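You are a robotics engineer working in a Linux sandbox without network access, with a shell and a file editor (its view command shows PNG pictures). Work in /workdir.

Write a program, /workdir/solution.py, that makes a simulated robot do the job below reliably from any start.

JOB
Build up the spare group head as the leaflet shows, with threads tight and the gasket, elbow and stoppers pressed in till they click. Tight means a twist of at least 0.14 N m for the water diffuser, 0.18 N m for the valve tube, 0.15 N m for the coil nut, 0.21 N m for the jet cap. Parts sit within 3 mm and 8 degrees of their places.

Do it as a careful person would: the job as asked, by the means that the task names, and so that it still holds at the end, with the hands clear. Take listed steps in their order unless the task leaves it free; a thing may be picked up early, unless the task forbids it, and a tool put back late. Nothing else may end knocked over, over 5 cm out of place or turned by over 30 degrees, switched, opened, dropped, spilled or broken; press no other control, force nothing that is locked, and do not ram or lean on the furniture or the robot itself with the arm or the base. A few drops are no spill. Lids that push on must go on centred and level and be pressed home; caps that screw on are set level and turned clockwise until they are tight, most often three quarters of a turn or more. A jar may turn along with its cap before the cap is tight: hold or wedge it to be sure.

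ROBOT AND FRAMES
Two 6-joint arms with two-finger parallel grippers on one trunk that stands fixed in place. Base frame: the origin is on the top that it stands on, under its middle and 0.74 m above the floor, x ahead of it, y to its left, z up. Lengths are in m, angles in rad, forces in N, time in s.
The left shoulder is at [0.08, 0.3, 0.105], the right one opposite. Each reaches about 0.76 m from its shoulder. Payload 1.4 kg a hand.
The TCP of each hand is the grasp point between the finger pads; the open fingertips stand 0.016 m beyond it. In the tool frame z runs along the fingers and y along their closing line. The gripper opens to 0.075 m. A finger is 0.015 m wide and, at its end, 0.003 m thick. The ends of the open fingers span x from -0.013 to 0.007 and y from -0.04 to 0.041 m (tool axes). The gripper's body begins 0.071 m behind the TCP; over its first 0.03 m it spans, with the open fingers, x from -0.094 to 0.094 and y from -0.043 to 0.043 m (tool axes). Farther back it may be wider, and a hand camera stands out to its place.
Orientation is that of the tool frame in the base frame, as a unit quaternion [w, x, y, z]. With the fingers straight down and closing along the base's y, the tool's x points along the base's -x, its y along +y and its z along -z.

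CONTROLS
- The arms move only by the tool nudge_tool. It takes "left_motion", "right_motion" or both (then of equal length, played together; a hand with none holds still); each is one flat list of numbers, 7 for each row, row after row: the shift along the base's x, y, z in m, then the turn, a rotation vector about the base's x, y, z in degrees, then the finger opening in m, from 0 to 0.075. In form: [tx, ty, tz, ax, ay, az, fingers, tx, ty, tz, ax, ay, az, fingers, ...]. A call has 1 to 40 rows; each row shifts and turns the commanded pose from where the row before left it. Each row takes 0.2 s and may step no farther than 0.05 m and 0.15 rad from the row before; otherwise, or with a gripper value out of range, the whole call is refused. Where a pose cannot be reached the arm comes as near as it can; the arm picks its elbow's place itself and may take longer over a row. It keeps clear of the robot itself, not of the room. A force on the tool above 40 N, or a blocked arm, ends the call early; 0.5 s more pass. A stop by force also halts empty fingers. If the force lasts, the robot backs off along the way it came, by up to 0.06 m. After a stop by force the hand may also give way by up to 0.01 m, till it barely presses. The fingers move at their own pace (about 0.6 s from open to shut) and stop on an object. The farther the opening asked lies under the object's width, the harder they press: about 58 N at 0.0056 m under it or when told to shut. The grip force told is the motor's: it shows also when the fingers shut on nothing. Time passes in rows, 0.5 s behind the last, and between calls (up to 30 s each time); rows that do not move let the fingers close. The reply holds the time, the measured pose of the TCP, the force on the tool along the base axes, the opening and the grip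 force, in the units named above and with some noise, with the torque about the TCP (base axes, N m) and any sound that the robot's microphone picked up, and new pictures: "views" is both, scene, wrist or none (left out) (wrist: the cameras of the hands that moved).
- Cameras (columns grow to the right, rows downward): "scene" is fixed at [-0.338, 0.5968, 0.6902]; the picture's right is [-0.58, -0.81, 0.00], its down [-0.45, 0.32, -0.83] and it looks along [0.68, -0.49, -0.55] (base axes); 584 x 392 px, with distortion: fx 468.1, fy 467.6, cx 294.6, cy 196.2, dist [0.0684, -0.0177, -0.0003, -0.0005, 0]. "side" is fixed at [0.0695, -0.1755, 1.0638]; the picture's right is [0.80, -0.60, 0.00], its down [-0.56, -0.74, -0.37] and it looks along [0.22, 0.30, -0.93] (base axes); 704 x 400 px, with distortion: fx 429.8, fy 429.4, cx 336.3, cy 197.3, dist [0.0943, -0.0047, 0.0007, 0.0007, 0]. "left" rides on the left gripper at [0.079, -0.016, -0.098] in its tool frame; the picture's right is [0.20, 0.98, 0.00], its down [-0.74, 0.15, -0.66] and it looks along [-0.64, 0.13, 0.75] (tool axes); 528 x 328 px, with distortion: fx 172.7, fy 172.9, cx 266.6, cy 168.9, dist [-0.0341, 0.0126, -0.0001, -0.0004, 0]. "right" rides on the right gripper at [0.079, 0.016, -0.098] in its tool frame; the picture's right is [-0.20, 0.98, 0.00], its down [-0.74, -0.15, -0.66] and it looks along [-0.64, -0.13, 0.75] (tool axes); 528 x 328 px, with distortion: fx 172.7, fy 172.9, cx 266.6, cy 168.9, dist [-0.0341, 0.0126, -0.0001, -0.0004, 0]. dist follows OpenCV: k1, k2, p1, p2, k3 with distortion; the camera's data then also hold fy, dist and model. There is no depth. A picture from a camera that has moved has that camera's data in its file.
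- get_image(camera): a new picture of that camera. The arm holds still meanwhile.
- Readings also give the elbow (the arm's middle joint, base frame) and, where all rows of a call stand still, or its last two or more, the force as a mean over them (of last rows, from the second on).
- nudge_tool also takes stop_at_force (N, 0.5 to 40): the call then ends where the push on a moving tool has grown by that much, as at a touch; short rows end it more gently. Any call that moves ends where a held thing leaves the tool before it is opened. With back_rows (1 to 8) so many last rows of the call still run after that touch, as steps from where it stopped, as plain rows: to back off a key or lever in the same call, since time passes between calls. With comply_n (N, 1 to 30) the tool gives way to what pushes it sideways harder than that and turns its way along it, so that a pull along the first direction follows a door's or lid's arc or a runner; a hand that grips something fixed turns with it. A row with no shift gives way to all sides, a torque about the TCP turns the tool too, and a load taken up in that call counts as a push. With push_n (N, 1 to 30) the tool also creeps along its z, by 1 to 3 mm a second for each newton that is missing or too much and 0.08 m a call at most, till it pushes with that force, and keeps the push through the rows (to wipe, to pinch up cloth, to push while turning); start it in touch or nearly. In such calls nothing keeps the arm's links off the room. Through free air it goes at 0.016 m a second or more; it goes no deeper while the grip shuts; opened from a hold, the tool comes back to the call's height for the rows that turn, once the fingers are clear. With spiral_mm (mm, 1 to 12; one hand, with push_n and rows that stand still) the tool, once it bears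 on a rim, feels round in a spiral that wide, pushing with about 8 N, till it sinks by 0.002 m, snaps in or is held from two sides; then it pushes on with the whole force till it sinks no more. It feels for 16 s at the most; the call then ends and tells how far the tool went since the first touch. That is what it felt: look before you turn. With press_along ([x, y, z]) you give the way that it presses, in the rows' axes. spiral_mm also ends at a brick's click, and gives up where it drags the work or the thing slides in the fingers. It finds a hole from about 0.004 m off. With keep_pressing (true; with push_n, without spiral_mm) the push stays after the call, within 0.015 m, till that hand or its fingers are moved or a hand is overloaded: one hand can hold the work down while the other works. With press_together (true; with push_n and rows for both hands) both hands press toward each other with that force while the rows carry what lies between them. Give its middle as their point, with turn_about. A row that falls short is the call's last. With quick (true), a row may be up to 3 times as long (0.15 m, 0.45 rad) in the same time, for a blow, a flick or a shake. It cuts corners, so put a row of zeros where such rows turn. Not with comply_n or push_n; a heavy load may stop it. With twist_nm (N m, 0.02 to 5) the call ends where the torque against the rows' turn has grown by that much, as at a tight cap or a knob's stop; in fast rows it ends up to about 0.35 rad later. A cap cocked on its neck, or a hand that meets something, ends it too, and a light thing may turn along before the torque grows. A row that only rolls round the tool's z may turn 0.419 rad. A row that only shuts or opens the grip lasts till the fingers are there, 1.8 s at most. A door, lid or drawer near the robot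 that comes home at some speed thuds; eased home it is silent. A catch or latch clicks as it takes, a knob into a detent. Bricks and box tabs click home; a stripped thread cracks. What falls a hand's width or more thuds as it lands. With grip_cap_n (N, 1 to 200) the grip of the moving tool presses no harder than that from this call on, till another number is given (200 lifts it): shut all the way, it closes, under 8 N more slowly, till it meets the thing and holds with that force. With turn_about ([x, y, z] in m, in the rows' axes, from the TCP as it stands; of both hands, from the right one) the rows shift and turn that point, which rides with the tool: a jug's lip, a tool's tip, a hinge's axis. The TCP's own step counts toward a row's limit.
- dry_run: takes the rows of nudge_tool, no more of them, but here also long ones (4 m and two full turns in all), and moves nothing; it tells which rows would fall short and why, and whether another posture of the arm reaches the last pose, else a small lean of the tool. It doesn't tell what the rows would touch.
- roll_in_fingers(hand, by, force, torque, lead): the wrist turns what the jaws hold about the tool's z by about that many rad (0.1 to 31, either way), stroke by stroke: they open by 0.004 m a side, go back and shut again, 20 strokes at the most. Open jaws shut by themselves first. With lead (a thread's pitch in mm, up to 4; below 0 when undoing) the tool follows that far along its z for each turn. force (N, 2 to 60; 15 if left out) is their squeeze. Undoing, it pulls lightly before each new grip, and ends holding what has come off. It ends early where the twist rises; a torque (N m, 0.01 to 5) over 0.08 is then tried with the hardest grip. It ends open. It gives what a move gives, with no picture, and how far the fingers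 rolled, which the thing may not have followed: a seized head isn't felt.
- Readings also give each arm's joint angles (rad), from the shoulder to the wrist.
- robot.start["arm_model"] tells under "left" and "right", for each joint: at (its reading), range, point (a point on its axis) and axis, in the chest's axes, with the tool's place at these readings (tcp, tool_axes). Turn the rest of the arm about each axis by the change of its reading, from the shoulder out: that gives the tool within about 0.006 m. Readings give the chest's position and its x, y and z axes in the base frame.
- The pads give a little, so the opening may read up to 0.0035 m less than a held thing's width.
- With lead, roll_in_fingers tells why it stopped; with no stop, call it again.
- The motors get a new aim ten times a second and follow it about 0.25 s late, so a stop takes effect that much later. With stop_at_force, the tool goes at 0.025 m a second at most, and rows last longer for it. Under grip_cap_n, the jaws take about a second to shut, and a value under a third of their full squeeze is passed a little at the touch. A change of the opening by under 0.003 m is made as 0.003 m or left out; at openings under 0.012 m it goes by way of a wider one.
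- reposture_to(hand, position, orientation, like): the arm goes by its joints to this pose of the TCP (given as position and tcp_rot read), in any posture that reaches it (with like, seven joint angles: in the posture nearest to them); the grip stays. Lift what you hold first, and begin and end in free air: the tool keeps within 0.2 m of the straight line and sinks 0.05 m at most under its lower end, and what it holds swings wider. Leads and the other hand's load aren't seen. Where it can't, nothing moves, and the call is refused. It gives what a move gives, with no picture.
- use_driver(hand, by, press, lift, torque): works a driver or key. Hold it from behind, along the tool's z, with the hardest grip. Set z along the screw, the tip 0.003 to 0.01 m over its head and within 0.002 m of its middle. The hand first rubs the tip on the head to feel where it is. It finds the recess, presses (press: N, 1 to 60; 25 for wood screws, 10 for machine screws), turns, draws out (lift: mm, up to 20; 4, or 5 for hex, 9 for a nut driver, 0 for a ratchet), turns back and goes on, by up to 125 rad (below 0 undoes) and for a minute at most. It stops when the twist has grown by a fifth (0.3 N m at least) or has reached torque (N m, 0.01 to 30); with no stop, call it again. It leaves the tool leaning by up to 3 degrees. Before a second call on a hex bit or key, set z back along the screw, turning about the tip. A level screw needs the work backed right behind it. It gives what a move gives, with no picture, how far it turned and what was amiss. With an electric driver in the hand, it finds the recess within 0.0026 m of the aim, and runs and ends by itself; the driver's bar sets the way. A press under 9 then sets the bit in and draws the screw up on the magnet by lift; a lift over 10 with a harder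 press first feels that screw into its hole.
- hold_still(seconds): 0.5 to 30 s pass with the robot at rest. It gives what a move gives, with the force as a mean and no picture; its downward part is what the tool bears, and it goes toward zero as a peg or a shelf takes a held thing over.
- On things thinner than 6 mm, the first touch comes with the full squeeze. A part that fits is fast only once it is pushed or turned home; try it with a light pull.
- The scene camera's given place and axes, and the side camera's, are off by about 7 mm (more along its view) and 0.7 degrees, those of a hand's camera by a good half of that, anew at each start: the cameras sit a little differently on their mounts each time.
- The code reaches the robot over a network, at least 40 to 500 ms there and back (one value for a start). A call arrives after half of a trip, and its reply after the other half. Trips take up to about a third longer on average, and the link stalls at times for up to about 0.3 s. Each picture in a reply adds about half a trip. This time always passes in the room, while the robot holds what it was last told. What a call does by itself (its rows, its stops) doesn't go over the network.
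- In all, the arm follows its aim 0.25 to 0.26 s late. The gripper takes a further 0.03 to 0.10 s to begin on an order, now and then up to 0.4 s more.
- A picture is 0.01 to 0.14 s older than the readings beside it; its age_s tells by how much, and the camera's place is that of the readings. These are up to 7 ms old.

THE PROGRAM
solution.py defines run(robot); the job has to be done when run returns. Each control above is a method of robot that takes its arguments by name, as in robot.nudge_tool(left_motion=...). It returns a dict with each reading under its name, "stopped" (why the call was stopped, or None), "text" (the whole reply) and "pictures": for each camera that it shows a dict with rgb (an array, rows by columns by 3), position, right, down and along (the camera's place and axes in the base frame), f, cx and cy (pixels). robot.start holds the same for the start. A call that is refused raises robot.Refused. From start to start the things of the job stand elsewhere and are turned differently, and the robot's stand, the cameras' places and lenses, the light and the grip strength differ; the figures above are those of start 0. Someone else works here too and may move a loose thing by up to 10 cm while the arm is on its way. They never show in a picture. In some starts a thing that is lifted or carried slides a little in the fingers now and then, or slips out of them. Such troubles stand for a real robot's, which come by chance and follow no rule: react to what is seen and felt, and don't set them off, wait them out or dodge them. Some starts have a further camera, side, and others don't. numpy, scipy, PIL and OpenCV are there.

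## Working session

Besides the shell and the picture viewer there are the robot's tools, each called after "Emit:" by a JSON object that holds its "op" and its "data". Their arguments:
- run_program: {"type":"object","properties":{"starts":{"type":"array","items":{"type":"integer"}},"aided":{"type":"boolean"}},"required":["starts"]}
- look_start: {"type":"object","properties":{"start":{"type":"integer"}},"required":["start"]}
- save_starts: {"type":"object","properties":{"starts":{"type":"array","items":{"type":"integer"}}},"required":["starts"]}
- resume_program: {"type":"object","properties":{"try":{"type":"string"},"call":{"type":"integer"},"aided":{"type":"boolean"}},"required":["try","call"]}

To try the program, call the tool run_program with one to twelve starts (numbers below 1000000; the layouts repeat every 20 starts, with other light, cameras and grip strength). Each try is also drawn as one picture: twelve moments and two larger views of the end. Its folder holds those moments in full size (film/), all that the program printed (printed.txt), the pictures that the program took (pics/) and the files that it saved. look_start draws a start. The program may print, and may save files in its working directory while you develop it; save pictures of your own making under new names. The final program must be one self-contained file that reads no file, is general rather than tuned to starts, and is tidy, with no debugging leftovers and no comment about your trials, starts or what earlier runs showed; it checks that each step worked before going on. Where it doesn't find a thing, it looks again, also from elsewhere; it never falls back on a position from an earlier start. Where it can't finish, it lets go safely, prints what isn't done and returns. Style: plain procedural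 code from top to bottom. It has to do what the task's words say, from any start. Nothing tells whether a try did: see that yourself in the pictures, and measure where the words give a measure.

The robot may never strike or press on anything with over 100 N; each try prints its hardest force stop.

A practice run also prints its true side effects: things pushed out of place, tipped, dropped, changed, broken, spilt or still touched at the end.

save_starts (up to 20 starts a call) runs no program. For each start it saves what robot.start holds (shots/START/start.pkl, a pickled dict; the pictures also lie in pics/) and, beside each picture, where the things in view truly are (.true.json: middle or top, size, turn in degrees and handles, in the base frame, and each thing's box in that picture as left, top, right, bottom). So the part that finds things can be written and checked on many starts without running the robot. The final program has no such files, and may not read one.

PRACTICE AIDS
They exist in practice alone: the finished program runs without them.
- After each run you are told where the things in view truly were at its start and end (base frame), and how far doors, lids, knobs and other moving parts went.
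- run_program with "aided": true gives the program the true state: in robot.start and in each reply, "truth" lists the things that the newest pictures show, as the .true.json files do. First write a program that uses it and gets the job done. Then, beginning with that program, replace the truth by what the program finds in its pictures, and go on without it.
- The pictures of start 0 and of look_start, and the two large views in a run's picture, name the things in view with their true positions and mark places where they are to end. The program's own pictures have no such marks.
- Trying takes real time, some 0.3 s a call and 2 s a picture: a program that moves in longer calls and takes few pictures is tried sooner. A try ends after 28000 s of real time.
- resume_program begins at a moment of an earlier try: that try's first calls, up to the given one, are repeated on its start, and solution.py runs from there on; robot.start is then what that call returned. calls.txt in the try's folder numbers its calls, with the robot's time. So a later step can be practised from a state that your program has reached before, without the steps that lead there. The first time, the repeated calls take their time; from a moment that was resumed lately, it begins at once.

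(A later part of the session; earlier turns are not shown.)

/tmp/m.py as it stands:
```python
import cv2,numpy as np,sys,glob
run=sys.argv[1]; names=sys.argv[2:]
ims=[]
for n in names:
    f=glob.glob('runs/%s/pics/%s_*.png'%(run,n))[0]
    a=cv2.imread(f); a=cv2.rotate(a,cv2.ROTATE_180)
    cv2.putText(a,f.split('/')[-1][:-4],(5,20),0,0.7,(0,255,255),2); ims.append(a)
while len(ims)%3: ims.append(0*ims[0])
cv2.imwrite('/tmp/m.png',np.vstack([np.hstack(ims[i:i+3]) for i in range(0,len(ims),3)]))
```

Emit:
{"op": "run_program", "data": {"starts": [94,95,96,97,98,99,100,101,102,103]}}

```text
start 94: the program ran to its end; ended at 3314 s after 1243 calls; force stops 0; side effects: none; picture: runs/062_start94/film.png
truly, at the start (base frame, m): spare group head middle [0.247, 0.061, 0.028], turned -173.0 degrees; shower cup middle [0.253, 0.387, 0.016], turned -90.0 degrees; valve seal middle [0.243, 0.31, 0.02], turned -90.0 degrees; valve plunger middle [0.282, 0.325, 0.02], turned 87.0 degrees; solenoid coil middle [0.354, 0.275, 0.024], turned -90.0 degrees; coil washer middle [0.246, -0.167, 0.019], turned -90.0 degrees; flow jet middle [0.299, -0.278, 0.017], turned -10.0 degrees; jet strainer middle [0.353, -0.273, 0.017], turned -58.0 degrees; copper ring middle [0.356, -0.23, 0.019], turned -90.0 degrees; water diffuser middle [0.246, 0.253, 0.012], turned -90.0 degrees; blue gasket middle [0.343, 0.383, 0.01], turned -90.0 degrees; valve tube middle [0.301, 0.25, 0.041], turned -90.0 degrees; coil nut middle [0.301, -0.167, 0.011], turned -90.0 degrees; drain elbow middle [0.358, -0.167, 0.017], turned -90.0 degrees; jet cap middle [0.299, -0.391, 0.013], turned -70.0 degrees; red stopper middle [0.368, -0.347, 0.016], turned 97.0 degrees
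truly, at the end (base frame, m): spare group head middle [0.247, 0.061, 0.028], turned -173.0 degrees; shower cup middle [0.318, 0.069, 0.05], turned 177.0 degrees; valve seal middle [0.239, 0.06, 0.049], turned -157.0 degrees; valve plunger middle [0.239, 0.06, 0.062], turned 25.0 degrees; solenoid coil middle [0.238, 0.065, 0.079], turned -166.0 degrees; coil washer middle [0.271, -0.207, 0.007], turned -36.0 degrees; flow jet middle [0.184, 0.054, 0.051], turned 136.0 degrees; jet strainer middle [0.184, 0.053, 0.059], turned -160.0 degrees; copper ring middle [0.184, 0.053, 0.049], turned 175.0 degrees; water diffuser middle [0.319, 0.069, 0.05], turned -142.0 degrees; blue gasket middle [0.319, 0.069, 0.046], turned 97.0 degrees; valve tube middle [0.239, 0.06, 0.085], turned -86.0 degrees; coil nut middle [0.313, -0.18, 0.011], turned -85.0 degrees; drain elbow middle [0.37, -0.176, 0.017], turned -85.0 degrees; jet cap middle [0.184, 0.053, 0.063], turned 31.0 degrees; red stopper middle [0.388, -0.351, 0.016], turned 112.0 degrees
Stopped because the fingers missed the coil washer. Not fitted: coil washer, coil nut, drain elbow, red stopper, red stopper.

start 95: the program ran to its end; ended at 1324 s after 473 calls; force stops 0; side effects: none; picture: runs/062_start95/film.png
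truly, at the start (base frame, m): spare group head middle [0.233, 0.05, 0.028], turned 47.0 degrees; shower cup middle [0.253, 0.387, 0.016], turned -90.0 degrees; valve seal middle [0.243, 0.31, 0.02], turned -90.0 degrees; valve plunger middle [0.301, 0.307, 0.02], turned -90.0 degrees; solenoid coil middle [0.354, 0.275, 0.024], turned -90.0 degrees; coil washer middle [0.246, -0.167, 0.019], turned -90.0 degrees; flow jet middle [0.307, -0.244, 0.017], turned -86.0 degrees; jet strainer middle [0.312, -0.314, 0.017], turned 72.0 degrees; copper ring middle [0.356, -0.23, 0.019], turned -90.0 degrees; water diffuser middle [0.246, 0.253, 0.012], turned -90.0 degrees; blue gasket middle [0.343, 0.383, 0.01], turned -90.0 degrees; valve tube middle [0.301, 0.25, 0.041], turned -90.0 degrees; coil nut middle [0.301, -0.167, 0.011], turned -90.0 degrees; drain elbow middle [0.358, -0.167, 0.017], turned -90.0 degrees; jet cap middle [0.353, -0.303, 0.019], turned -90.0 degrees; red stopper middle [0.347, -0.39, 0.01], turned -175.0 degrees
truly, at the end (base frame, m): 
Stopped because the water diffuser did not come tight. Not fitted: water diffuser, shower cup, blue gasket, flow jet, jet strainer, copper ring, jet cap, valve seal, valve plunger, valve tube, solenoid coil, coil washer, coil nut, drain elbow, red stopper, red stopper.

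start 96: the program ran to its end; ended at 1623 s after 763 calls; force stops 0; side effects: none; picture: runs/062_start96/film.png
truly, at the start (base frame, m): spare group head middle [0.243, 0.049, 0.028], turned 141.0 degrees; shower cup middle [0.25, 0.407, 0.016], turned -60.0 degrees; valve seal middle [0.243, 0.31, 0.02], turned -90.0 degrees; valve plunger middle [0.3, 0.284, 0.02], turned -135.0 degrees; solenoid coil middle [0.354, 0.275, 0.024], turned -90.0 degrees; coil washer middle [0.246, -0.167, 0.019], turned -90.0 degrees; flow jet middle [0.362, -0.385, 0.006], turned -3.0 degrees; jet strainer middle [0.266, -0.311, 0.017], turned 78.0 degrees; copper ring middle [0.356, -0.23, 0.019], turned -90.0 degrees; water diffuser middle [0.246, 0.253, 0.012], turned -90.0 degrees; blue gasket middle [0.349, 0.4, 0.01], turned -107.0 degrees; valve tube middle [0.301, 0.25, 0.041], turned -90.0 degrees; coil nut middle [0.301, -0.167, 0.011], turned -90.0 degrees; drain elbow middle [0.358, -0.167, 0.017], turned -90.0 degrees; jet cap middle [0.322, -0.394, 0.013], turned 81.0 degrees; red stopper middle [0.263, -0.39, 0.01], turned 174.0 degrees
truly, at the end (base frame, m): spare group head middle [0.243, 0.049, 0.028], turned 141.0 degrees; shower cup middle [0.298, 0.004, 0.05], turned -171.0 degrees; valve seal middle [0.236, 0.054, 0.049], turned -142.0 degrees; valve plunger middle [0.237, 0.053, 0.062], turned 136.0 degrees; solenoid coil middle [0.24, 0.057, 0.079], turned 140.0 degrees; coil washer middle [0.236, 0.054, 0.098], turned -64.0 degrees; flow jet middle [0.193, 0.089, 0.051], turned -159.0 degrees; copper ring middle [0.193, 0.089, 0.049], turned -78.0 degrees; water diffuser middle [0.299, 0.004, 0.05], turned -128.0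 degrees; blue gasket middle [0.299, 0.004, 0.046], turned -168.0 degrees; valve tube middle [0.237, 0.054, 0.085], turned -92.0 degrees; coil nut middle [0.237, 0.054, 0.103], turned -67.0 degrees; drain elbow middle [0.232, 0.049, 0.121], turned 141.0 degrees; jet cap middle [0.193, 0.089, 0.063], turned -144.0 degrees; red stopper middle [0.178, 0.142, 0.047], turned -88.0 degrees; red stopper middle [0.138, 0.092, 0.047], turned -41.0 degrees
The group head is built up.

start 97: the program ran to its end; ended at 1634 s after 801 calls; force stops 0; side effects: none; picture: runs/062_start97/film.png
truly, at the start (base frame, m): spare group head middle [0.225, -0.005, 0.028], turned 0.0 degrees; shower cup middle [0.253, 0.287, 0.016], turned -90.0 degrees; valve seal middle [0.243, 0.21, 0.02], turned -90.0 degrees; valve plunger middle [0.352, 0.217, 0.02], turned -175.0 degrees; solenoid coil middle [0.354, 0.175, 0.024], turned -90.0 degrees; coil washer middle [0.246, -0.267, 0.019], turned -90.0 degrees; flow jet middle [0.321, -0.41, 0.017], turned -136.0 degrees; jet strainer middle [0.278, -0.359, 0.017], turned -163.0 degrees; copper ring middle [0.356, -0.33, 0.019], turned -90.0 degrees; water diffuser middle [0.246, 0.153, 0.012], turned -90.0 degrees; blue gasket middle [0.343, 0.283, 0.01], turned -90.0 degrees; valve tube middle [0.301, 0.15, 0.041], turned -90.0 degrees; coil nut middle [0.301, -0.267, 0.011], turned -90.0 degrees; drain elbow middle [0.358, -0.267, 0.017], turned -90.0 degrees; jet cap middle [0.352, -0.483, 0.013], turned -77.0 degrees; red stopper middle [0.281, -0.49, 0.01], turned -29.0 degrees
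truly, at the end (base frame, m): spare group head middle [0.225, -0.005, 0.028], turned 0.0 degrees; shower cup middle [0.154, -0.006, 0.05], turned -165.0 degrees; valve seal middle [0.233, -0.005, 0.049], turned -124.0 degrees; valve plunger middle [0.233, -0.006, 0.062], turned 152.0 degrees; solenoid coil middle [0.234, -0.011, 0.079], turned -1.0 degrees; coil washer middle [0.233, -0.005, 0.098], turned -51.0 degrees; jet strainer middle [0.289, -0.005, 0.059], turned -117.0 degrees; copper ring middle [0.289, -0.005, 0.049], turned 63.0 degrees; water diffuser middle [0.153, -0.006, 0.05], turned -150.0 degrees; blue gasket middle [0.153, -0.006, 0.046], turned 156.0 degrees; valve tube middle [0.233, -0.005, 0.085], turned -160.0 degrees; coil nut middle [0.233, -0.005, 0.103], turned -61.0 degrees; drain elbow middle [0.233, 0.002, 0.121], turned 1.0 degrees; jet cap middle [0.289, -0.005, 0.063], turned 74.0 degrees; red stopper middle [0.334, 0.027, 0.047], turned 126.0 degrees; red stopper middle [0.334, -0.037, 0.047], turned -54.0 degrees
The group head is built up.

start 98: the program ran to its end; ended at 1490 s after 719 calls; force stops 0; side effects: none; picture: runs/062_start98/film.png
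truly, at the start (base frame, m): spare group head middle [0.257, 0.017, 0.028], turned -152.0 degrees; shower cup middle [0.253, 0.387, 0.016], turned -90.0 degrees; valve seal middle [0.243, 0.31, 0.02], turned -90.0 degrees; valve plunger middle [0.301, 0.307, 0.02], turned -90.0 degrees; solenoid coil middle [0.354, 0.275, 0.024], turned -90.0 degrees; coil washer middle [0.246, -0.167, 0.019], turned -90.0 degrees; flow jet middle [0.257, -0.343, 0.017], turned 44.0 degrees; jet strainer middle [0.348, -0.39, 0.011], turned 150.0 degrees; copper ring middle [0.356, -0.23, 0.019], turned -90.0 degrees; water diffuser middle [0.246, 0.253, 0.012], turned -90.0 degrees; blue gasket middle [0.343, 0.383, 0.01], turned -90.0 degrees; valve tube middle [0.301, 0.25, 0.041], turned -90.0 degrees; coil nut middle [0.301, -0.167, 0.011], turned -90.0 degrees; drain elbow middle [0.358, -0.167, 0.017], turned -90.0 degrees; jet cap middle [0.261, -0.393, 0.013], turned 166.0 degrees; red stopper middle [0.244, -0.246, 0.016], turned 105.0 degrees
truly, at the end (base frame, m): spare group head middle [0.257, 0.017, 0.028], turned -152.0 degrees; shower cup middle [0.32, 0.051, 0.05], turned 177.0 degrees; valve seal middle [0.25, 0.013, 0.049], turned -145.0 degrees; valve plunger middle [0.249, 0.014, 0.062], turned 163.0 degrees; solenoid coil middle [0.248, 0.019, 0.079], turned -152.0 degrees; coil washer middle [0.25, 0.014, 0.098], turned -83.0 degrees; jet strainer middle [0.2, -0.013, 0.059], turned -60.0 degrees; copper ring middle [0.2, -0.013, 0.049], turned -154.0 degrees; water diffuser middle [0.32, 0.051, 0.05], turned -150.0 degrees; blue gasket middle [0.32, 0.051, 0.046], turned 89.0 degrees; valve tube middle [0.25, 0.014, 0.085], turned -88.0 degrees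; coil nut middle [0.25, 0.014, 0.103], turned -71.0 degrees; drain elbow middle [0.253, 0.008, 0.121], turned -152.0 degrees; jet cap middle [0.2, -0.013, 0.063], turned -88.0 degrees; red stopper middle [0.176, -0.062, 0.047], turned 172.0 degrees; red stopper middle [0.145, -0.006, 0.047], turned 176.0 degrees
The group head is built up.

start 99: the program ran to its end; ended at 1553 s after 737 calls; force stops 0; side effects: none; picture: runs/062_start99/film.png
truly, at the start (base frame, m): spare group head middle [0.223, 0.086, 0.028], turned 149.0 degrees; shower cup middle [0.25, 0.425, 0.016], turned -87.0 degrees; valve seal middle [0.244, 0.348, 0.02], turned -87.0 degrees; valve plunger middle [0.261, 0.501, 0.014], turned 60.0 degrees; solenoid coil middle [0.356, 0.319, 0.024], turned -87.0 degrees; coil washer middle [0.246, -0.117, 0.019], turned -90.0 degrees; flow jet middle [0.232, -0.277, 0.012], turned 174.0 degrees; jet strainer middle [0.287, -0.218, 0.017], turned 151.0 degrees; copper ring middle [0.356, -0.18, 0.019], turned -90.0 degrees; water diffuser middle [0.25, 0.291, 0.012], turned -87.0 degrees; blue gasket middle [0.34, 0.426, 0.01], turned -87.0 degrees; valve tube middle [0.305, 0.291, 0.041], turned -87.0 degrees; coil nut middle [0.301, -0.117, 0.011], turned -90.0 degrees; drain elbow middle [0.358, -0.117, 0.017], turned -90.0 degrees; jet cap middle [0.282, -0.345, 0.013], turned 12.0 degrees; red stopper middle [0.327, -0.294, 0.016], turned -173.0 degrees
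truly, at the end (base frame, m): spare group head middle [0.223, 0.086, 0.028], turned 149.0 degrees; shower cup middle [0.284, 0.048, 0.05], turned -169.0 degrees; valve seal middle [0.216, 0.09, 0.049], turned -162.0 degrees; valve plunger middle [0.217, 0.09, 0.062], turned -41.0 degrees; solenoid coil middle [0.219, 0.095, 0.079], turned 147.0 degrees; coil washer middle [0.217, 0.091, 0.098], turned -84.0 degrees; flow jet middle [0.169, 0.119, 0.051], turned -165.0 degrees; jet strainer middle [0.169, 0.119, 0.059], turned -151.0 degrees; copper ring middle [0.169, 0.119, 0.049], turned 137.0 degrees; water diffuser middle [0.285, 0.048, 0.05], turned -139.0 degrees; blue gasket middle [0.285, 0.048, 0.046], turned 162.0 degrees; valve tube middle [0.216, 0.09, 0.085], turned -93.0 degrees; coil nut middle [0.216, 0.09, 0.103], turned -91.0 degrees; drain elbow middle [0.213, 0.084, 0.121], turned 147.0 degrees; jet cap middle [0.168, 0.119, 0.063], turned 104.0 degrees; red stopper middle [0.147, 0.17, 0.047], turned -60.0 degrees
The group head is built up.

start 100: the program ran to its end; ended at 1695 s after 762 calls; force stops 0; side effects: none; picture: runs/062_start100/film.png
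truly, at the start (base frame, m): spare group head middle [0.276, 0.053, 0.028], turned -164.0 degrees; shower cup middle [0.253, 0.437, 0.016], turned -90.0 degrees; valve seal middle [0.243, 0.36, 0.02], turned -90.0 degrees; valve plunger middle [0.298, 0.504, 0.014], turned 43.0 degrees; solenoid coil middle [0.354, 0.325, 0.024], turned -90.0 degrees; coil washer middle [0.246, -0.117, 0.019], turned -90.0 degrees; flow jet middle [0.286, -0.18, 0.017], turned 25.0 degrees; jet strainer middle [0.315, -0.344, 0.011], turned 28.0 degrees; copper ring middle [0.356, -0.18, 0.019], turned -90.0 degrees; water diffuser middle [0.246, 0.303, 0.012], turned -90.0 degrees; blue gasket middle [0.343, 0.433, 0.01], turned -90.0 degrees; valve tube middle [0.301, 0.3, 0.041], turned -90.0 degrees; coil nut middle [0.301, -0.117, 0.011], turned -90.0 degrees; drain elbow middle [0.358, -0.117, 0.017], turned -90.0 degrees; jet cap middle [0.365, -0.236, 0.019], turned 144.0 degrees; red stopper middle [0.272, -0.241, 0.016], turned -131.0 degrees
truly, at the end (base frame, m): spare group head middle [0.276, 0.053, 0.028], turned -164.0 degrees; shower cup middle [0.345, 0.072, 0.05], turned 124.0 degrees; valve seal middle [0.268, 0.051, 0.049], turned -165.0 degrees; valve plunger middle [0.268, 0.05, 0.062], turned -51.0 degrees; solenoid coil middle [0.268, 0.056, 0.079], turned -167.0 degrees; coil washer middle [0.268, 0.051, 0.098], turned -54.0 degrees; flow jet middle [0.214, 0.035, 0.051], turned 30.0 degrees; jet strainer middle [0.214, 0.036, 0.059], turned 151.0 degrees; copper ring middle [0.215, 0.036, 0.049], turned -167.0 degrees; water diffuser middle [0.345, 0.073, 0.05], turned 167.0 degrees; blue gasket middle [0.345, 0.073, 0.046], turned -77.0 degrees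; valve tube middle [0.268, 0.051, 0.085], turned 148.0 degrees; coil nut middle [0.268, 0.051, 0.103], turned -94.0 degrees; drain elbow middle [0.27, 0.044, 0.121], turned -165.0 degrees; jet cap middle [0.215, 0.035, 0.063], turned -162.0 degrees; red stopper middle [0.18, -0.008, 0.047], turned -76.0 degrees
The group head is built up.

start 101: the program ran to its end; ended at 1604 s after 740 calls; force stops 0; side effects: none; picture: runs/062_start101/film.png
truly, at the start (base frame, m): spare group head middle [0.255, -0.044, 0.028], turned -27.0 degrees; shower cup middle [0.253, 0.337, 0.016], turned -90.0 degrees; valve seal middle [0.243, 0.26, 0.02], turned -90.0 degrees; valve plunger middle [0.314, 0.407, 0.014], turned 174.0 degrees; solenoid coil middle [0.354, 0.225, 0.024], turned -90.0 degrees; coil washer middle [0.246, -0.217, 0.019], turned -90.0 degrees; flow jet middle [0.336, -0.378, 0.017], turned 26.0 degrees; jet strainer middle [0.262, -0.445, 0.011], turned -147.0 degrees; copper ring middle [0.356, -0.28, 0.019], turned -90.0 degrees; water diffuser middle [0.246, 0.203, 0.012], turned -90.0 degrees; blue gasket middle [0.343, 0.333, 0.01], turned -90.0 degrees; valve tube middle [0.301, 0.2, 0.041], turned -90.0 degrees; coil nut middle [0.301, -0.217, 0.011], turned -90.0 degrees; drain elbow middle [0.358, -0.217, 0.017], turned -90.0 degrees; jet cap middle [0.307, -0.32, 0.019], turned -103.0 degrees; red stopper middle [0.233, -0.315, 0.016], turned 109.0 degrees
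truly, at the end (base frame, m): spare group head middle [0.255, -0.044, 0.028], turned -27.0 degrees; shower cup middle [0.191, -0.011, 0.05], turned -166.0 degrees; valve seal middle [0.262, -0.047, 0.049], turned -138.0 degrees; valve plunger middle [0.263, -0.048, 0.062], turned 68.0 degrees; solenoid coil middle [0.26, -0.053, 0.079], turned -29.0 degrees; coil washer middle [0.262, -0.048, 0.098], turned -69.0 degrees; flow jet middle [0.313, -0.073, 0.051], turned -140.0 degrees; copper ring middle [0.312, -0.073, 0.049], turned 63.0 degrees; water diffuser middle [0.191, -0.011, 0.05], turned -146.0 degrees; blue gasket middle [0.191, -0.011, 0.046], turned 135.0 degrees; valve tube middle [0.262, -0.048, 0.085], turned -148.0 degrees; coil nut middle [0.262, -0.048, 0.103], turned -75.0 degrees; drain elbow middle [0.265, -0.041, 0.121], turned -25.0 degrees; jet cap middle [0.312, -0.073, 0.063], turned 28.0 degrees; red stopper middle [0.367, -0.065, 0.047], turned -127.0 degrees; red stopper middle [0.338, -0.122, 0.047], turned -15.0 degrees
The group head is built up.

start 102: the program ran to its end; ended at 1578 s after 839 calls; force stops 0; side effects: none; picture: runs/062_start102/film.png
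truly, at the start (base frame, m): spare group head middle [0.297, 0.043, 0.028], turned 75.0 degrees; shower cup middle [0.244, 0.375, 0.016], turned -87.0 degrees; valve seal middle [0.239, 0.297, 0.02], turned -87.0 degrees; valve plunger middle [0.351, 0.321, 0.02], turned 59.0 degrees; solenoid coil middle [0.352, 0.269, 0.024], turned -87.0 degrees; coil washer middle [0.246, -0.167, 0.019], turned -90.0 degrees; flow jet middle [0.285, -0.271, 0.017], turned 148.0 degrees; jet strainer middle [0.301, -0.23, 0.017], turned -90.0 degrees; copper ring middle [0.356, -0.23, 0.019], turned -90.0 degrees; water diffuser middle [0.245, 0.241, 0.012], turned -87.0 degrees; blue gasket middle [0.335, 0.376, 0.01], turned -87.0 degrees; valve tube middle [0.3, 0.241, 0.041], turned -87.0 degrees; coil nut middle [0.301, -0.167, 0.011], turned -90.0 degrees; drain elbow middle [0.358, -0.167, 0.017], turned -90.0 degrees; jet cap middle [0.245, -0.339, 0.019], turned 119.0 degrees; red stopper middle [0.238, -0.254, 0.016], turned -29.0 degrees
truly, at the end (base frame, m): spare group head middle [0.297, 0.043, 0.028], turned 75.0 degrees; shower cup middle [0.278, -0.027, 0.05], turned -113.0 degrees; valve seal middle [0.3, 0.051, 0.049], turned 180.0 degrees; valve plunger middle [0.299, 0.05, 0.062], turned 133.0 degrees; solenoid coil middle [0.304, 0.049, 0.079], turned 76.0 degrees; coil washer middle [0.299, 0.051, 0.098], turned -83.0 degrees; jet strainer middle [0.314, 0.106, 0.059], turned -56.0 degrees; copper ring middle [0.314, 0.105, 0.049], turned -47.0 degrees; water diffuser middle [0.279, -0.026, 0.05], turned -102.0 degrees; blue gasket middle [0.279, -0.026, 0.046], turned -173.0 degrees; valve tube middle [0.3, 0.051, 0.085], turned -88.0 degrees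; coil nut middle [0.3, 0.051, 0.103], turned -80.0 degrees; drain elbow middle [0.293, 0.053, 0.121], turned 73.0 degrees; jet cap middle [0.314, 0.105, 0.063], turned -101.0 degrees; red stopper middle [0.295, 0.157, 0.047], turned 48.0 degrees; red stopper middle [0.357, 0.14, 0.047], turned -71.0 degrees
The group head is built up.

start 103: the program ran to its end; ended at 1747 s after 828 calls; force stops 0; side effects: none; picture: runs/062_start103/film.png
truly, at the start (base frame, m): spare group head middle [0.241, 0.018, 0.028], turned 163.0 degrees; shower cup middle [0.253, 0.387, 0.016], turned -90.0 degrees; valve seal middle [0.243, 0.31, 0.02], turned -90.0 degrees; valve plunger middle [0.313, 0.454, 0.014], turned 104.0 degrees; solenoid coil middle [0.354, 0.275, 0.024], turned -90.0 degrees; coil washer middle [0.246, -0.167, 0.019], turned -90.0 degrees; flow jet middle [0.343, -0.391, 0.011], turned 156.0 degrees; jet strainer middle [0.313, -0.296, 0.017], turned -94.0 degrees; copper ring middle [0.356, -0.23, 0.019], turned -90.0 degrees; water diffuser middle [0.246, 0.253, 0.012], turned -90.0 degrees; blue gasket middle [0.343, 0.383, 0.01], turned -90.0 degrees; valve tube middle [0.301, 0.25, 0.041], turned -90.0 degrees; coil nut middle [0.301, -0.167, 0.011], turned -90.0 degrees; drain elbow middle [0.358, -0.167, 0.017], turned -90.0 degrees; jet cap middle [0.269, -0.265, 0.019], turned 82.0 degrees; red stopper middle [0.249, -0.335, 0.016], turned 177.0 degrees
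truly, at the end (base frame, m): spare group head middle [0.241, 0.018, 0.028], turned 163.0 degrees; shower cup middle [0.31, -0.003, 0.05], turned -167.0 degrees; valve seal middle [0.233, 0.02, 0.049], turned -149.0 degrees; solenoid coil middle [0.235, 0.025, 0.079], turned 162.0 degrees; coil washer middle [0.233, 0.021, 0.098], turned -77.0 degrees; jet strainer middle [0.18, 0.038, 0.059], turned -95.0 degrees; copper ring middle [0.18, 0.037, 0.049], turned -152.0 degrees; water diffuser middle [0.309, -0.003, 0.05], turned -126.0 degrees; blue gasket middle [0.309, -0.003, 0.046], turned 83.0 degrees; valve tube middle [0.233, 0.02, 0.085], turned -99.0 degrees; coil nut middle [0.233, 0.02, 0.103], turned -66.0 degrees; drain elbow middle [0.231, 0.014, 0.121], turned 164.0 degrees; jet cap middle [0.18, 0.037, 0.063], turned 157.0 degrees; red stopper middle [0.127, 0.02, 0.047], turned -88.0 degrees; red stopper middle [0.146, 0.081, 0.047], turned 95.0 degrees; red napkin middle [0.264, -0.533, 0.018], its own corners [[0.197, -0.45, 0.005], [0.176, -0.61, 0.005], [0.356, -0.594, 0.005], [0.324, -0.449, 0.005]], 33% lying open
The group head is built up.
```

```bash
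cd /workdir; ls runs/062_start95/pics/*.png | sed 's/.*pics\///; s/.png//' | tr '\n' ' '; echo; echo; ls runs/062_start94/pics/*.png | sed 's/.*pics\///; s/.png//' | tail -n 270 | tr '\n' ' '
```

```text
000_left 000_right 000_scene 000_side 001_left 002_left 003_left 005_left 006_left 008_left 009_left 011_left 012_left 014_left 016_right 017_right 019_right 020_right 022_right 023_right 025_right 026_right 028_right 029_right 034_left 041_left 042_left 049_left 050_left 052_left 055_left 064_left 065_left 068_left 069_left 082_left 166_right 167_right 168_right 214_right 215_right 217_right 263_right 265_right 266_right 311_right 312_right 313_right 358_right 359_right 360_right 402_right 403_right 404_right 445_right 446_right 448_right 486_right 487_right 488_right 

478_left 530_left 539_left 540_left 542_left 543_left 567_left 570_left 578_left 583_left 588_right 589_right 590_right 591_right 592_right 594_right 595_right 596_right 597_right 598_right 599_right 600_right 601_right 602_right 603_right 604_right 606_right 607_right 608_right 609_right 610_right 612_right 613_right 614_right 615_right 616_right 617_right 618_right 620_right 621_right 623_left 624_left 625_left 626_left 627_left 628_left 629_left 630_left 631_left 632_left 633_left 635_left 637_left 638_left 639_left 641_right 642_right 643_right 645_left 647_left 648_left 650_right 651_right 652_right 653_right 654_right 655_right 657_right 666_right 675_right 676_right 681_right 682_right 683_right 684_right 685_right 686_right 687_right 688_right 689_right 690_right 691_right 692_right 693_right 694_right 695_right 696_right 698_right 699_right 700_right 701_right 702_right 703_right 704_right 705_right 707_right 708_right 709_right 710_right 711_right 712_right 713_right 715_right 716_right 718_left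 719_left 720_left 721_left 722_left 723_left 724_left 725_left 726_left 727_left 728_left 729_left 731_left 732_left 734_left 736_right 737_right 738_right 739_right 740_right 741_right 743_left 744_left 745_left 746_left 747_left 748_left 752_right 762_right 770_right 776_right 785_right 786_right 790_right 791_right 792_right 793_right 794_right 795_right 796_right 797_right 798_right 800_right 801_right 802_right 803_right 804_right 805_right 806_right 807_right 808_right 809_right 810_right 811_right 812_right 813_right 814_right 816_right 817_right 818_right 819_right 821_right 822_right 823_right 824_right 825_right 827_left 828_left 829_left 830_left 831_left 832_left 833_left 834_left 835_left 836_left 837_left 838_left 840_left 841_left 842_left 845_right 846_right 847_right 849_left 850_left 851_left 853_right 854_right 855_right 856_right 857_right 858_right 860_right 870_right 878_right 886_right 887_right 891_right 892_right 893_right 894_right 895_right 896_right 897_right 898_right 899_right 900_right 901_right 902_right 903_right 904_right 905_right 906_right 907_right 908_right 909_right 910_right 912_right 913_right 914_right 915_right 916_right 917_right 918_right 920_right 921_right 922_right 923_right 924_right 925_right 926_right 927_right 928_right 930_left 931_left 932_left 933_left 934_left 935_left 936_left 938_left 939_left 940_left 941_left 942_left 944_left 945_left 946_left 948_right 949_right 950_right 952_left 953_left 954_left 956_right 957_right 958_right 959_right 960_right 961_right 964_right 974_right 983_right 990_right 999_right 
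```

View /workdir/runs/062_start95/film.png

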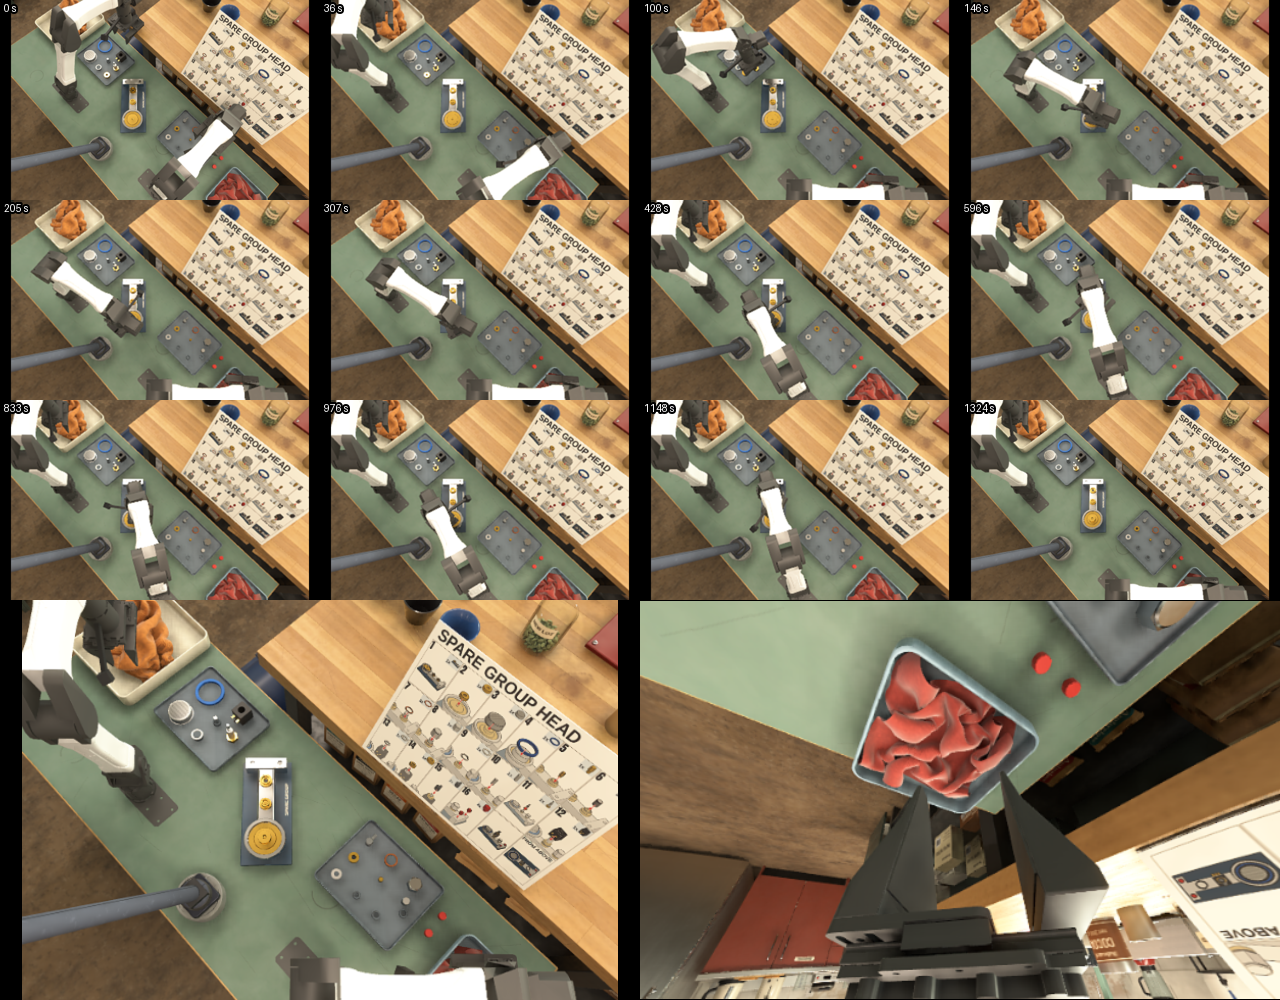

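```bash
cd /workdir; python /tmp/m.py 062_start95 034 041 042 049 050 052 055 064 065 068 069 082 166 167 168; cp /tmp/m.png /tmp/m95.png; python /tmp/m.py 062_start94 583 588 589 590 657 666 675 676 752 762 770 776 785 786 790; cp /tmp/m.png /tmp/m94.png; awk '{printf "%s:%s ", $1,$2}' runs/062_start95/calls.txt | cut -c1-2600
```

```text
1:1.6 2:3.4 3:6.2 4:8.6 5:12.4 6:14.4 7:18.0 8:20.8 9:24.0 10:26.0 11:27.6 12:29.0 13:30.9 14:33.7 15:36.1 16:39.9 17:41.9 18:45.5 19:48.3 20:51.5 21:53.5 22:55.1 23:88.1 24:89.2 25:90.9 26:92.0 27:93.2 28:94.3 29:95.5 30:98.1 31:99.9 32:102.2 33:103.7 34:105.1 35:106.2 36:110.5 37:114.1 38:117.7 39:121.8 40:122.9 41:124.7 42:125.8 43:127.0 44:128.2 45:129.3 46:130.5 47:131.6 48:134.2 49:136.0 50:138.7 51:139.8 52:141.4 53:142.8 54:144.0 55:145.2 56:146.3 57:147.3 58:148.2 59:149.2 60:153.9 61:154.7 62:156.0 63:161.7 64:163.2 65:164.4 66:165.2 67:166.9 68:170.1 69:171.2 70:174.6 71:175.8 72:176.9 73:178.1 74:179.8 75:183.0 76:184.1 77:187.5 78:188.7 79:190.4 80:193.6 81:194.7 82:198.1 83:199.2 84:200.4 85:202.2 86:205.3 87:206.5 88:209.8 89:211.0 90:212.8 91:221.3 92:224.5 93:225.6 94:229.0 95:230.2 96:231.3 97:232.4 98:234.2 99:242.8 100:246.8 101:248.0 102:251.3 103:252.5 104:254.3 105:262.8 106:266.8 107:267.9 108:270.9 109:272.1 110:273.2 111:274.4 112:276.1 113:284.7 114:288.7 115:289.8 116:293.2 117:294.4 118:295.5 119:296.7 120:298.4 121:307.0 122:310.9 123:312.1 124:315.5 125:316.6 126:318.4 127:326.9 128:330.9 129:332.0 130:333.6 131:334.8 132:335.9 133:344.7 134:349.6 135:354.5 136:360.8 137:362.4 138:363.6 139:364.4 140:365.5 141:367.3 142:375.8 143:379.8 144:380.9 145:384.3 146:385.5 147:387.2 148:395.9 149:399.9 150:401.1 151:404.4 152:405.6 153:406.8 154:408.5 155:417.1 156:421.0 157:422.2 158:425.6 159:426.7 160:427.9 161:429.0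 162:430.8 163:439.3 164:443.3 165:444.4 166:447.8 167:449.0 168:450.1 169:451.3 170:453.0 171:461.6 172:465.6 173:466.7 174:468.3 175:469.6 176:470.8 177:473.5 178:478.4 179:481.4 180:483.0 181:484.2 182:484.9 183:486.1 184:487.2 185:488.4 186:490.2 187:498.7 188:502.7 189:503.8 190:507.3 191:508.4 192:509.6 193:510.7 194:512.5 195:521.1 196:525.0 197:526.2 198:529.5 199:530.7 200:531.9 201:533.0 202:534.8 203:543.3 204:547.3 205:548.5 206:551.8 207:553.0 208:554.1 209:555.3 210:557.1 211:565.7 212:569.6 213:570.8 214:574.1 215:575.9 216:584.5 217:588.4 218:589.6 219:591.1 220:592.5 221:593.6 222:596.4 223:601.3 224:604.3 225:605.9 226:607.1 227:607.9 228:609.0 229:610.2 230:611.3 231:613.1 232:621.6 233:625.7 234:626.9 235:630.2 236:631.4 237:632.5 238:633.7 239:635.5 240:644.0 241:648.2 242:649.3 243:652.7 244:653.9 245:655.0 246:656.8 247:665.3 248:669.3 249:670.4 250:673.8 251:675.0 252:676.1 253:677.9 254:686.4 255:690.4 256:691.5 257:694.9 258:696.1 259:697.8 260:706.4 261:710.4 262:711.7 263:713.2 264:714.6 265:715.8 266:718.5 267:723.4 268:726.4 269:728.0 270:729.1 271:729.9 272:731.1 273:733.0 274:741.6 275
```

View /tmp/m95.png

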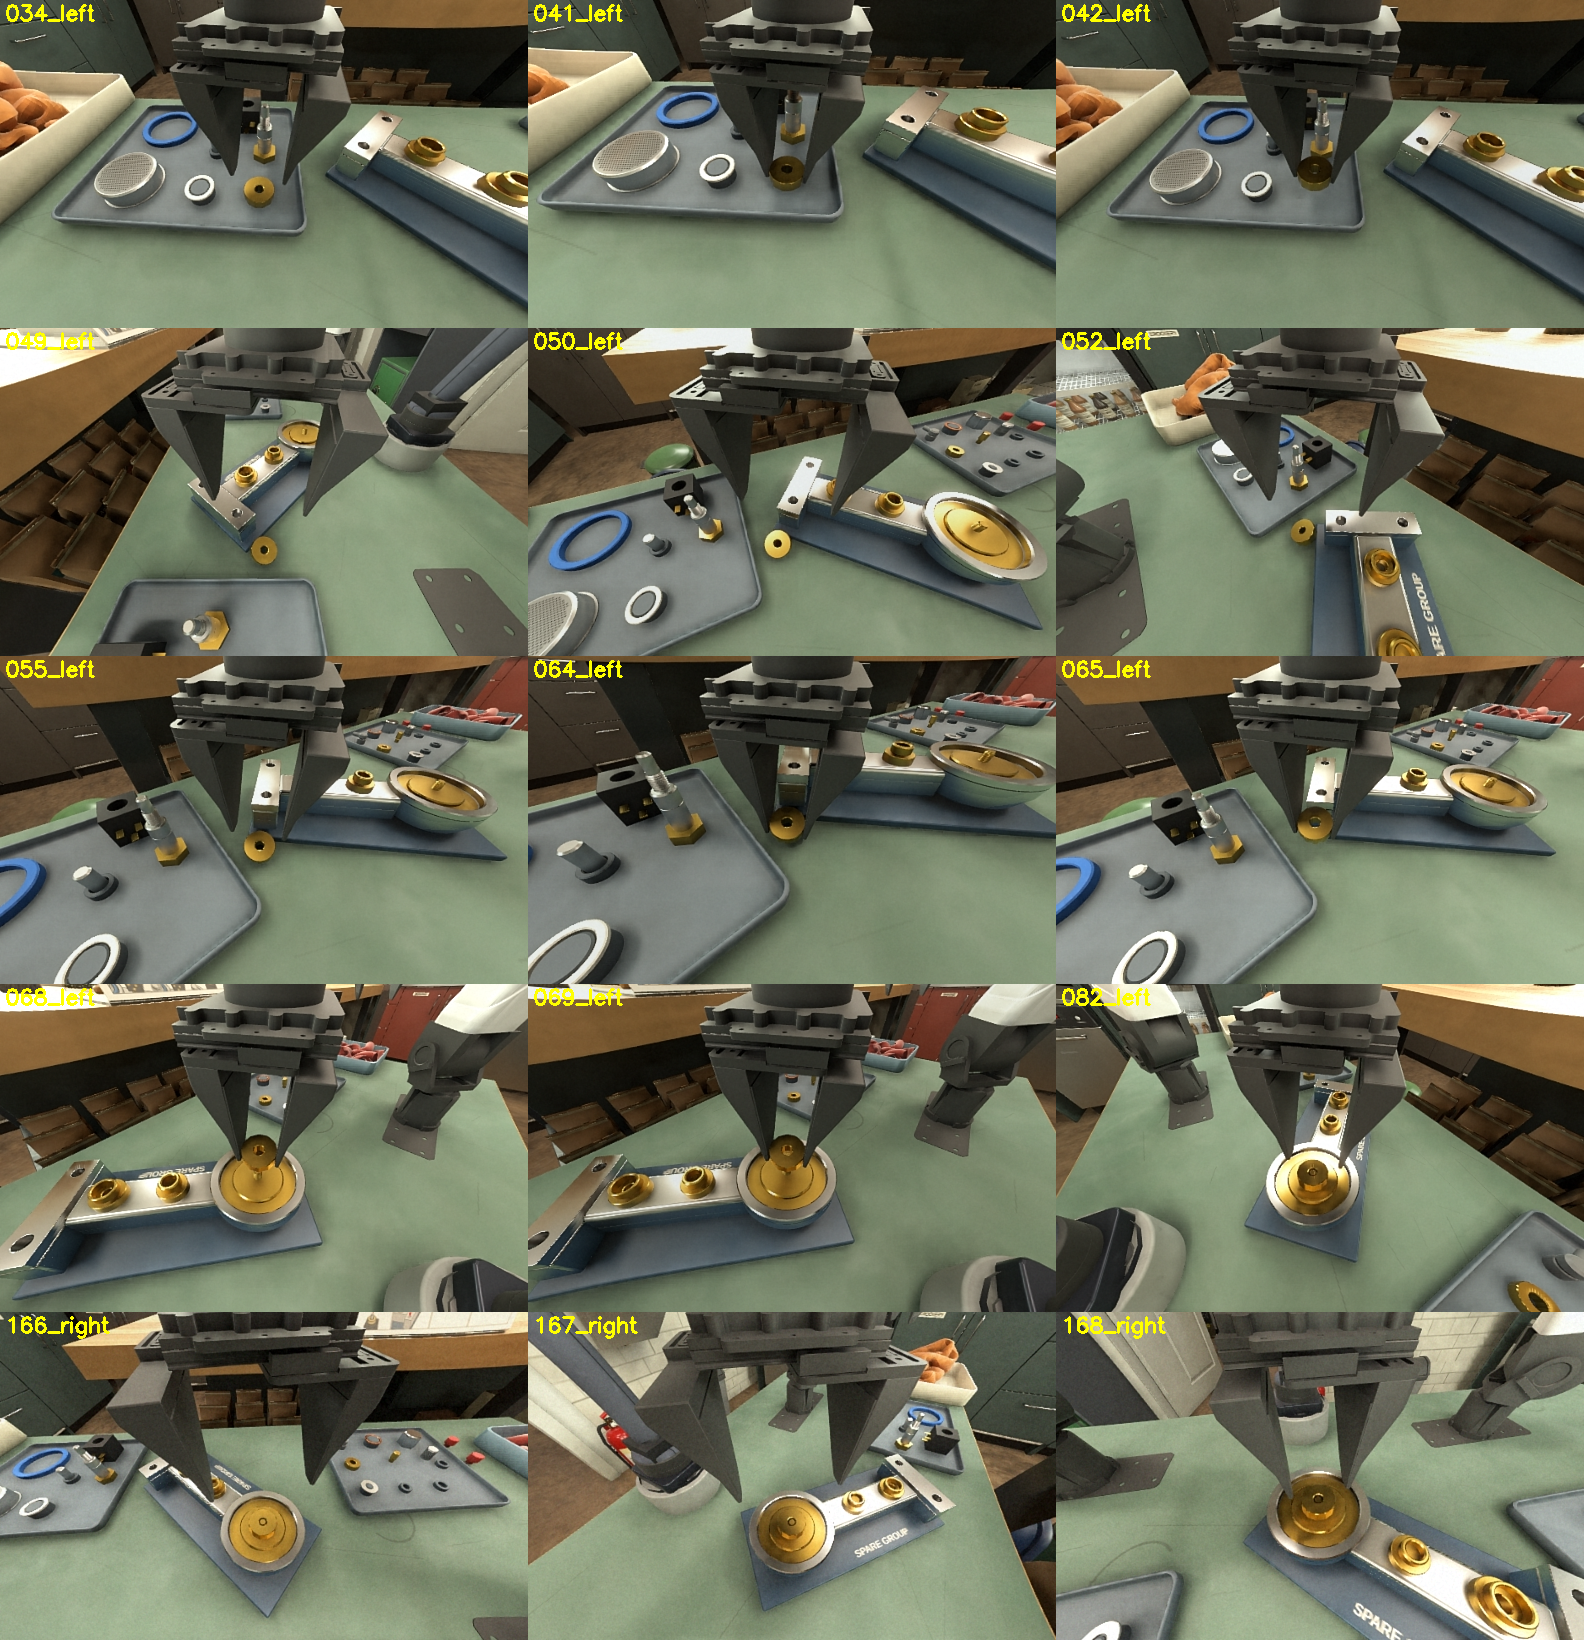

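View /tmp/m94.png

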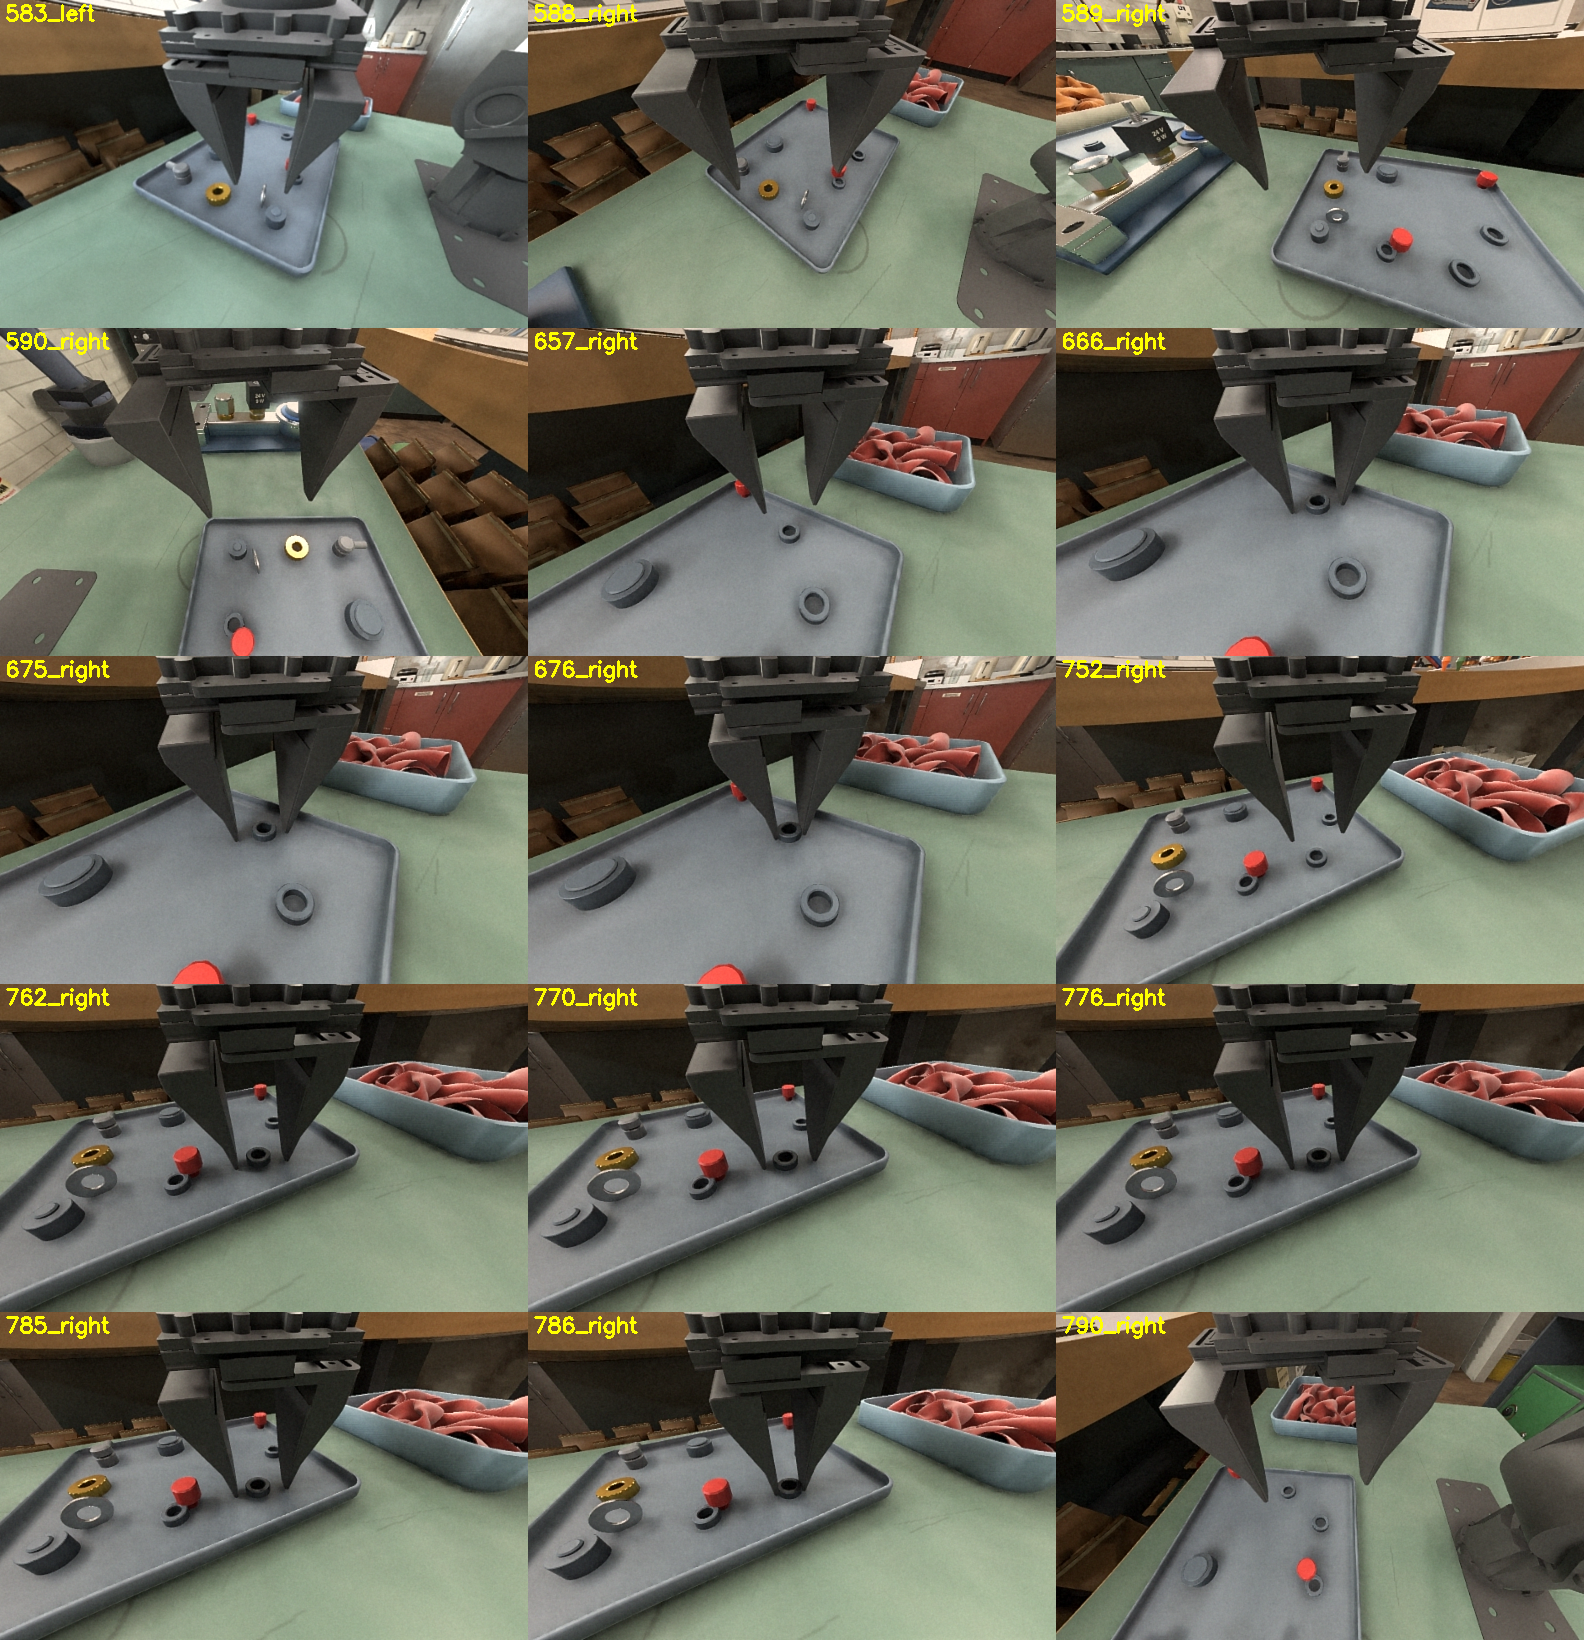

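```bash
cd /workdir; cat > /tmp/z.py <<'E'
import cv2,numpy as np,glob
def crop(run,n,x,y,h=32,s=300):
    f=glob.glob('runs/%s/pics/%s_*.png'%(run,n))[0]
    a=cv2.rotate(cv2.imread(f),cv2.ROTATE_180)
    a=cv2.resize(cv2.copyMakeBorder(a,99,99,99,99,0)[99+y-h:99+y+h,99+x-h:99+x+h],(s,s),interpolation=cv2.INTER_CUBIC)
    cv2.putText(a,n,(5,20),0,0.7,(0,255,255),2);return a
r='062_start95'
A=[crop(r,'034',259,191),crop(r,'041',259,173),crop(r,'042',259,175),crop(r,'049',264,222),crop(r,'050',249,215)]
B=[crop(r,'055',259,190),crop(r,'064',259,168),crop(r,'065',259,168),crop(r,'082',257,190),crop(r,'166',262,215)]
r='062_start94'
C=[crop(r,n,264,190,60) for n in ('543','567','570','578','583')]
cv2.imwrite('/tmp/z.png',np.vstack([np.hstack(x) for x in (A,B,C)]))
E
python /tmp/z.py; awk 'NR>=515 && NR<=560 {printf "%s:%s ", $1,$2}' runs/062_start94/calls.txt; ls start0/pics; ls /workdir
```

```text
515:925.5 516:926.9 517:928.7 518:932.7 519:933.9 520:935.6 521:936.8 522:938.0 523:939.2 524:940.4 525:941.6 526:942.9 527:945.7 528:947.5 529:948.9 530:950.1 531:951.8 532:953.0 533:954.8 534:956.2 535:957.4 536:963.2 537:966.7 538:969.7 539:972.7 540:981.6 541:984.8 542:987.8 543:992.6 544:995.6 545:998.7 546:1007.6 547:1011.2 548:1014.9 549:1018.8 550:1022.8 551:1026.5 552:1038.4 553:1042.0 554:1045.7 555:1053.1 556:1056.8 557:1060.5 558:1069.8 559:1070.8 560:1074.6 000_left.json
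000_left.png
000_right.json
000_right.png
000_scene.json
000_scene.png
000_side.json
000_side.png
dev
pics
runs
shots
solution.py
start0
```

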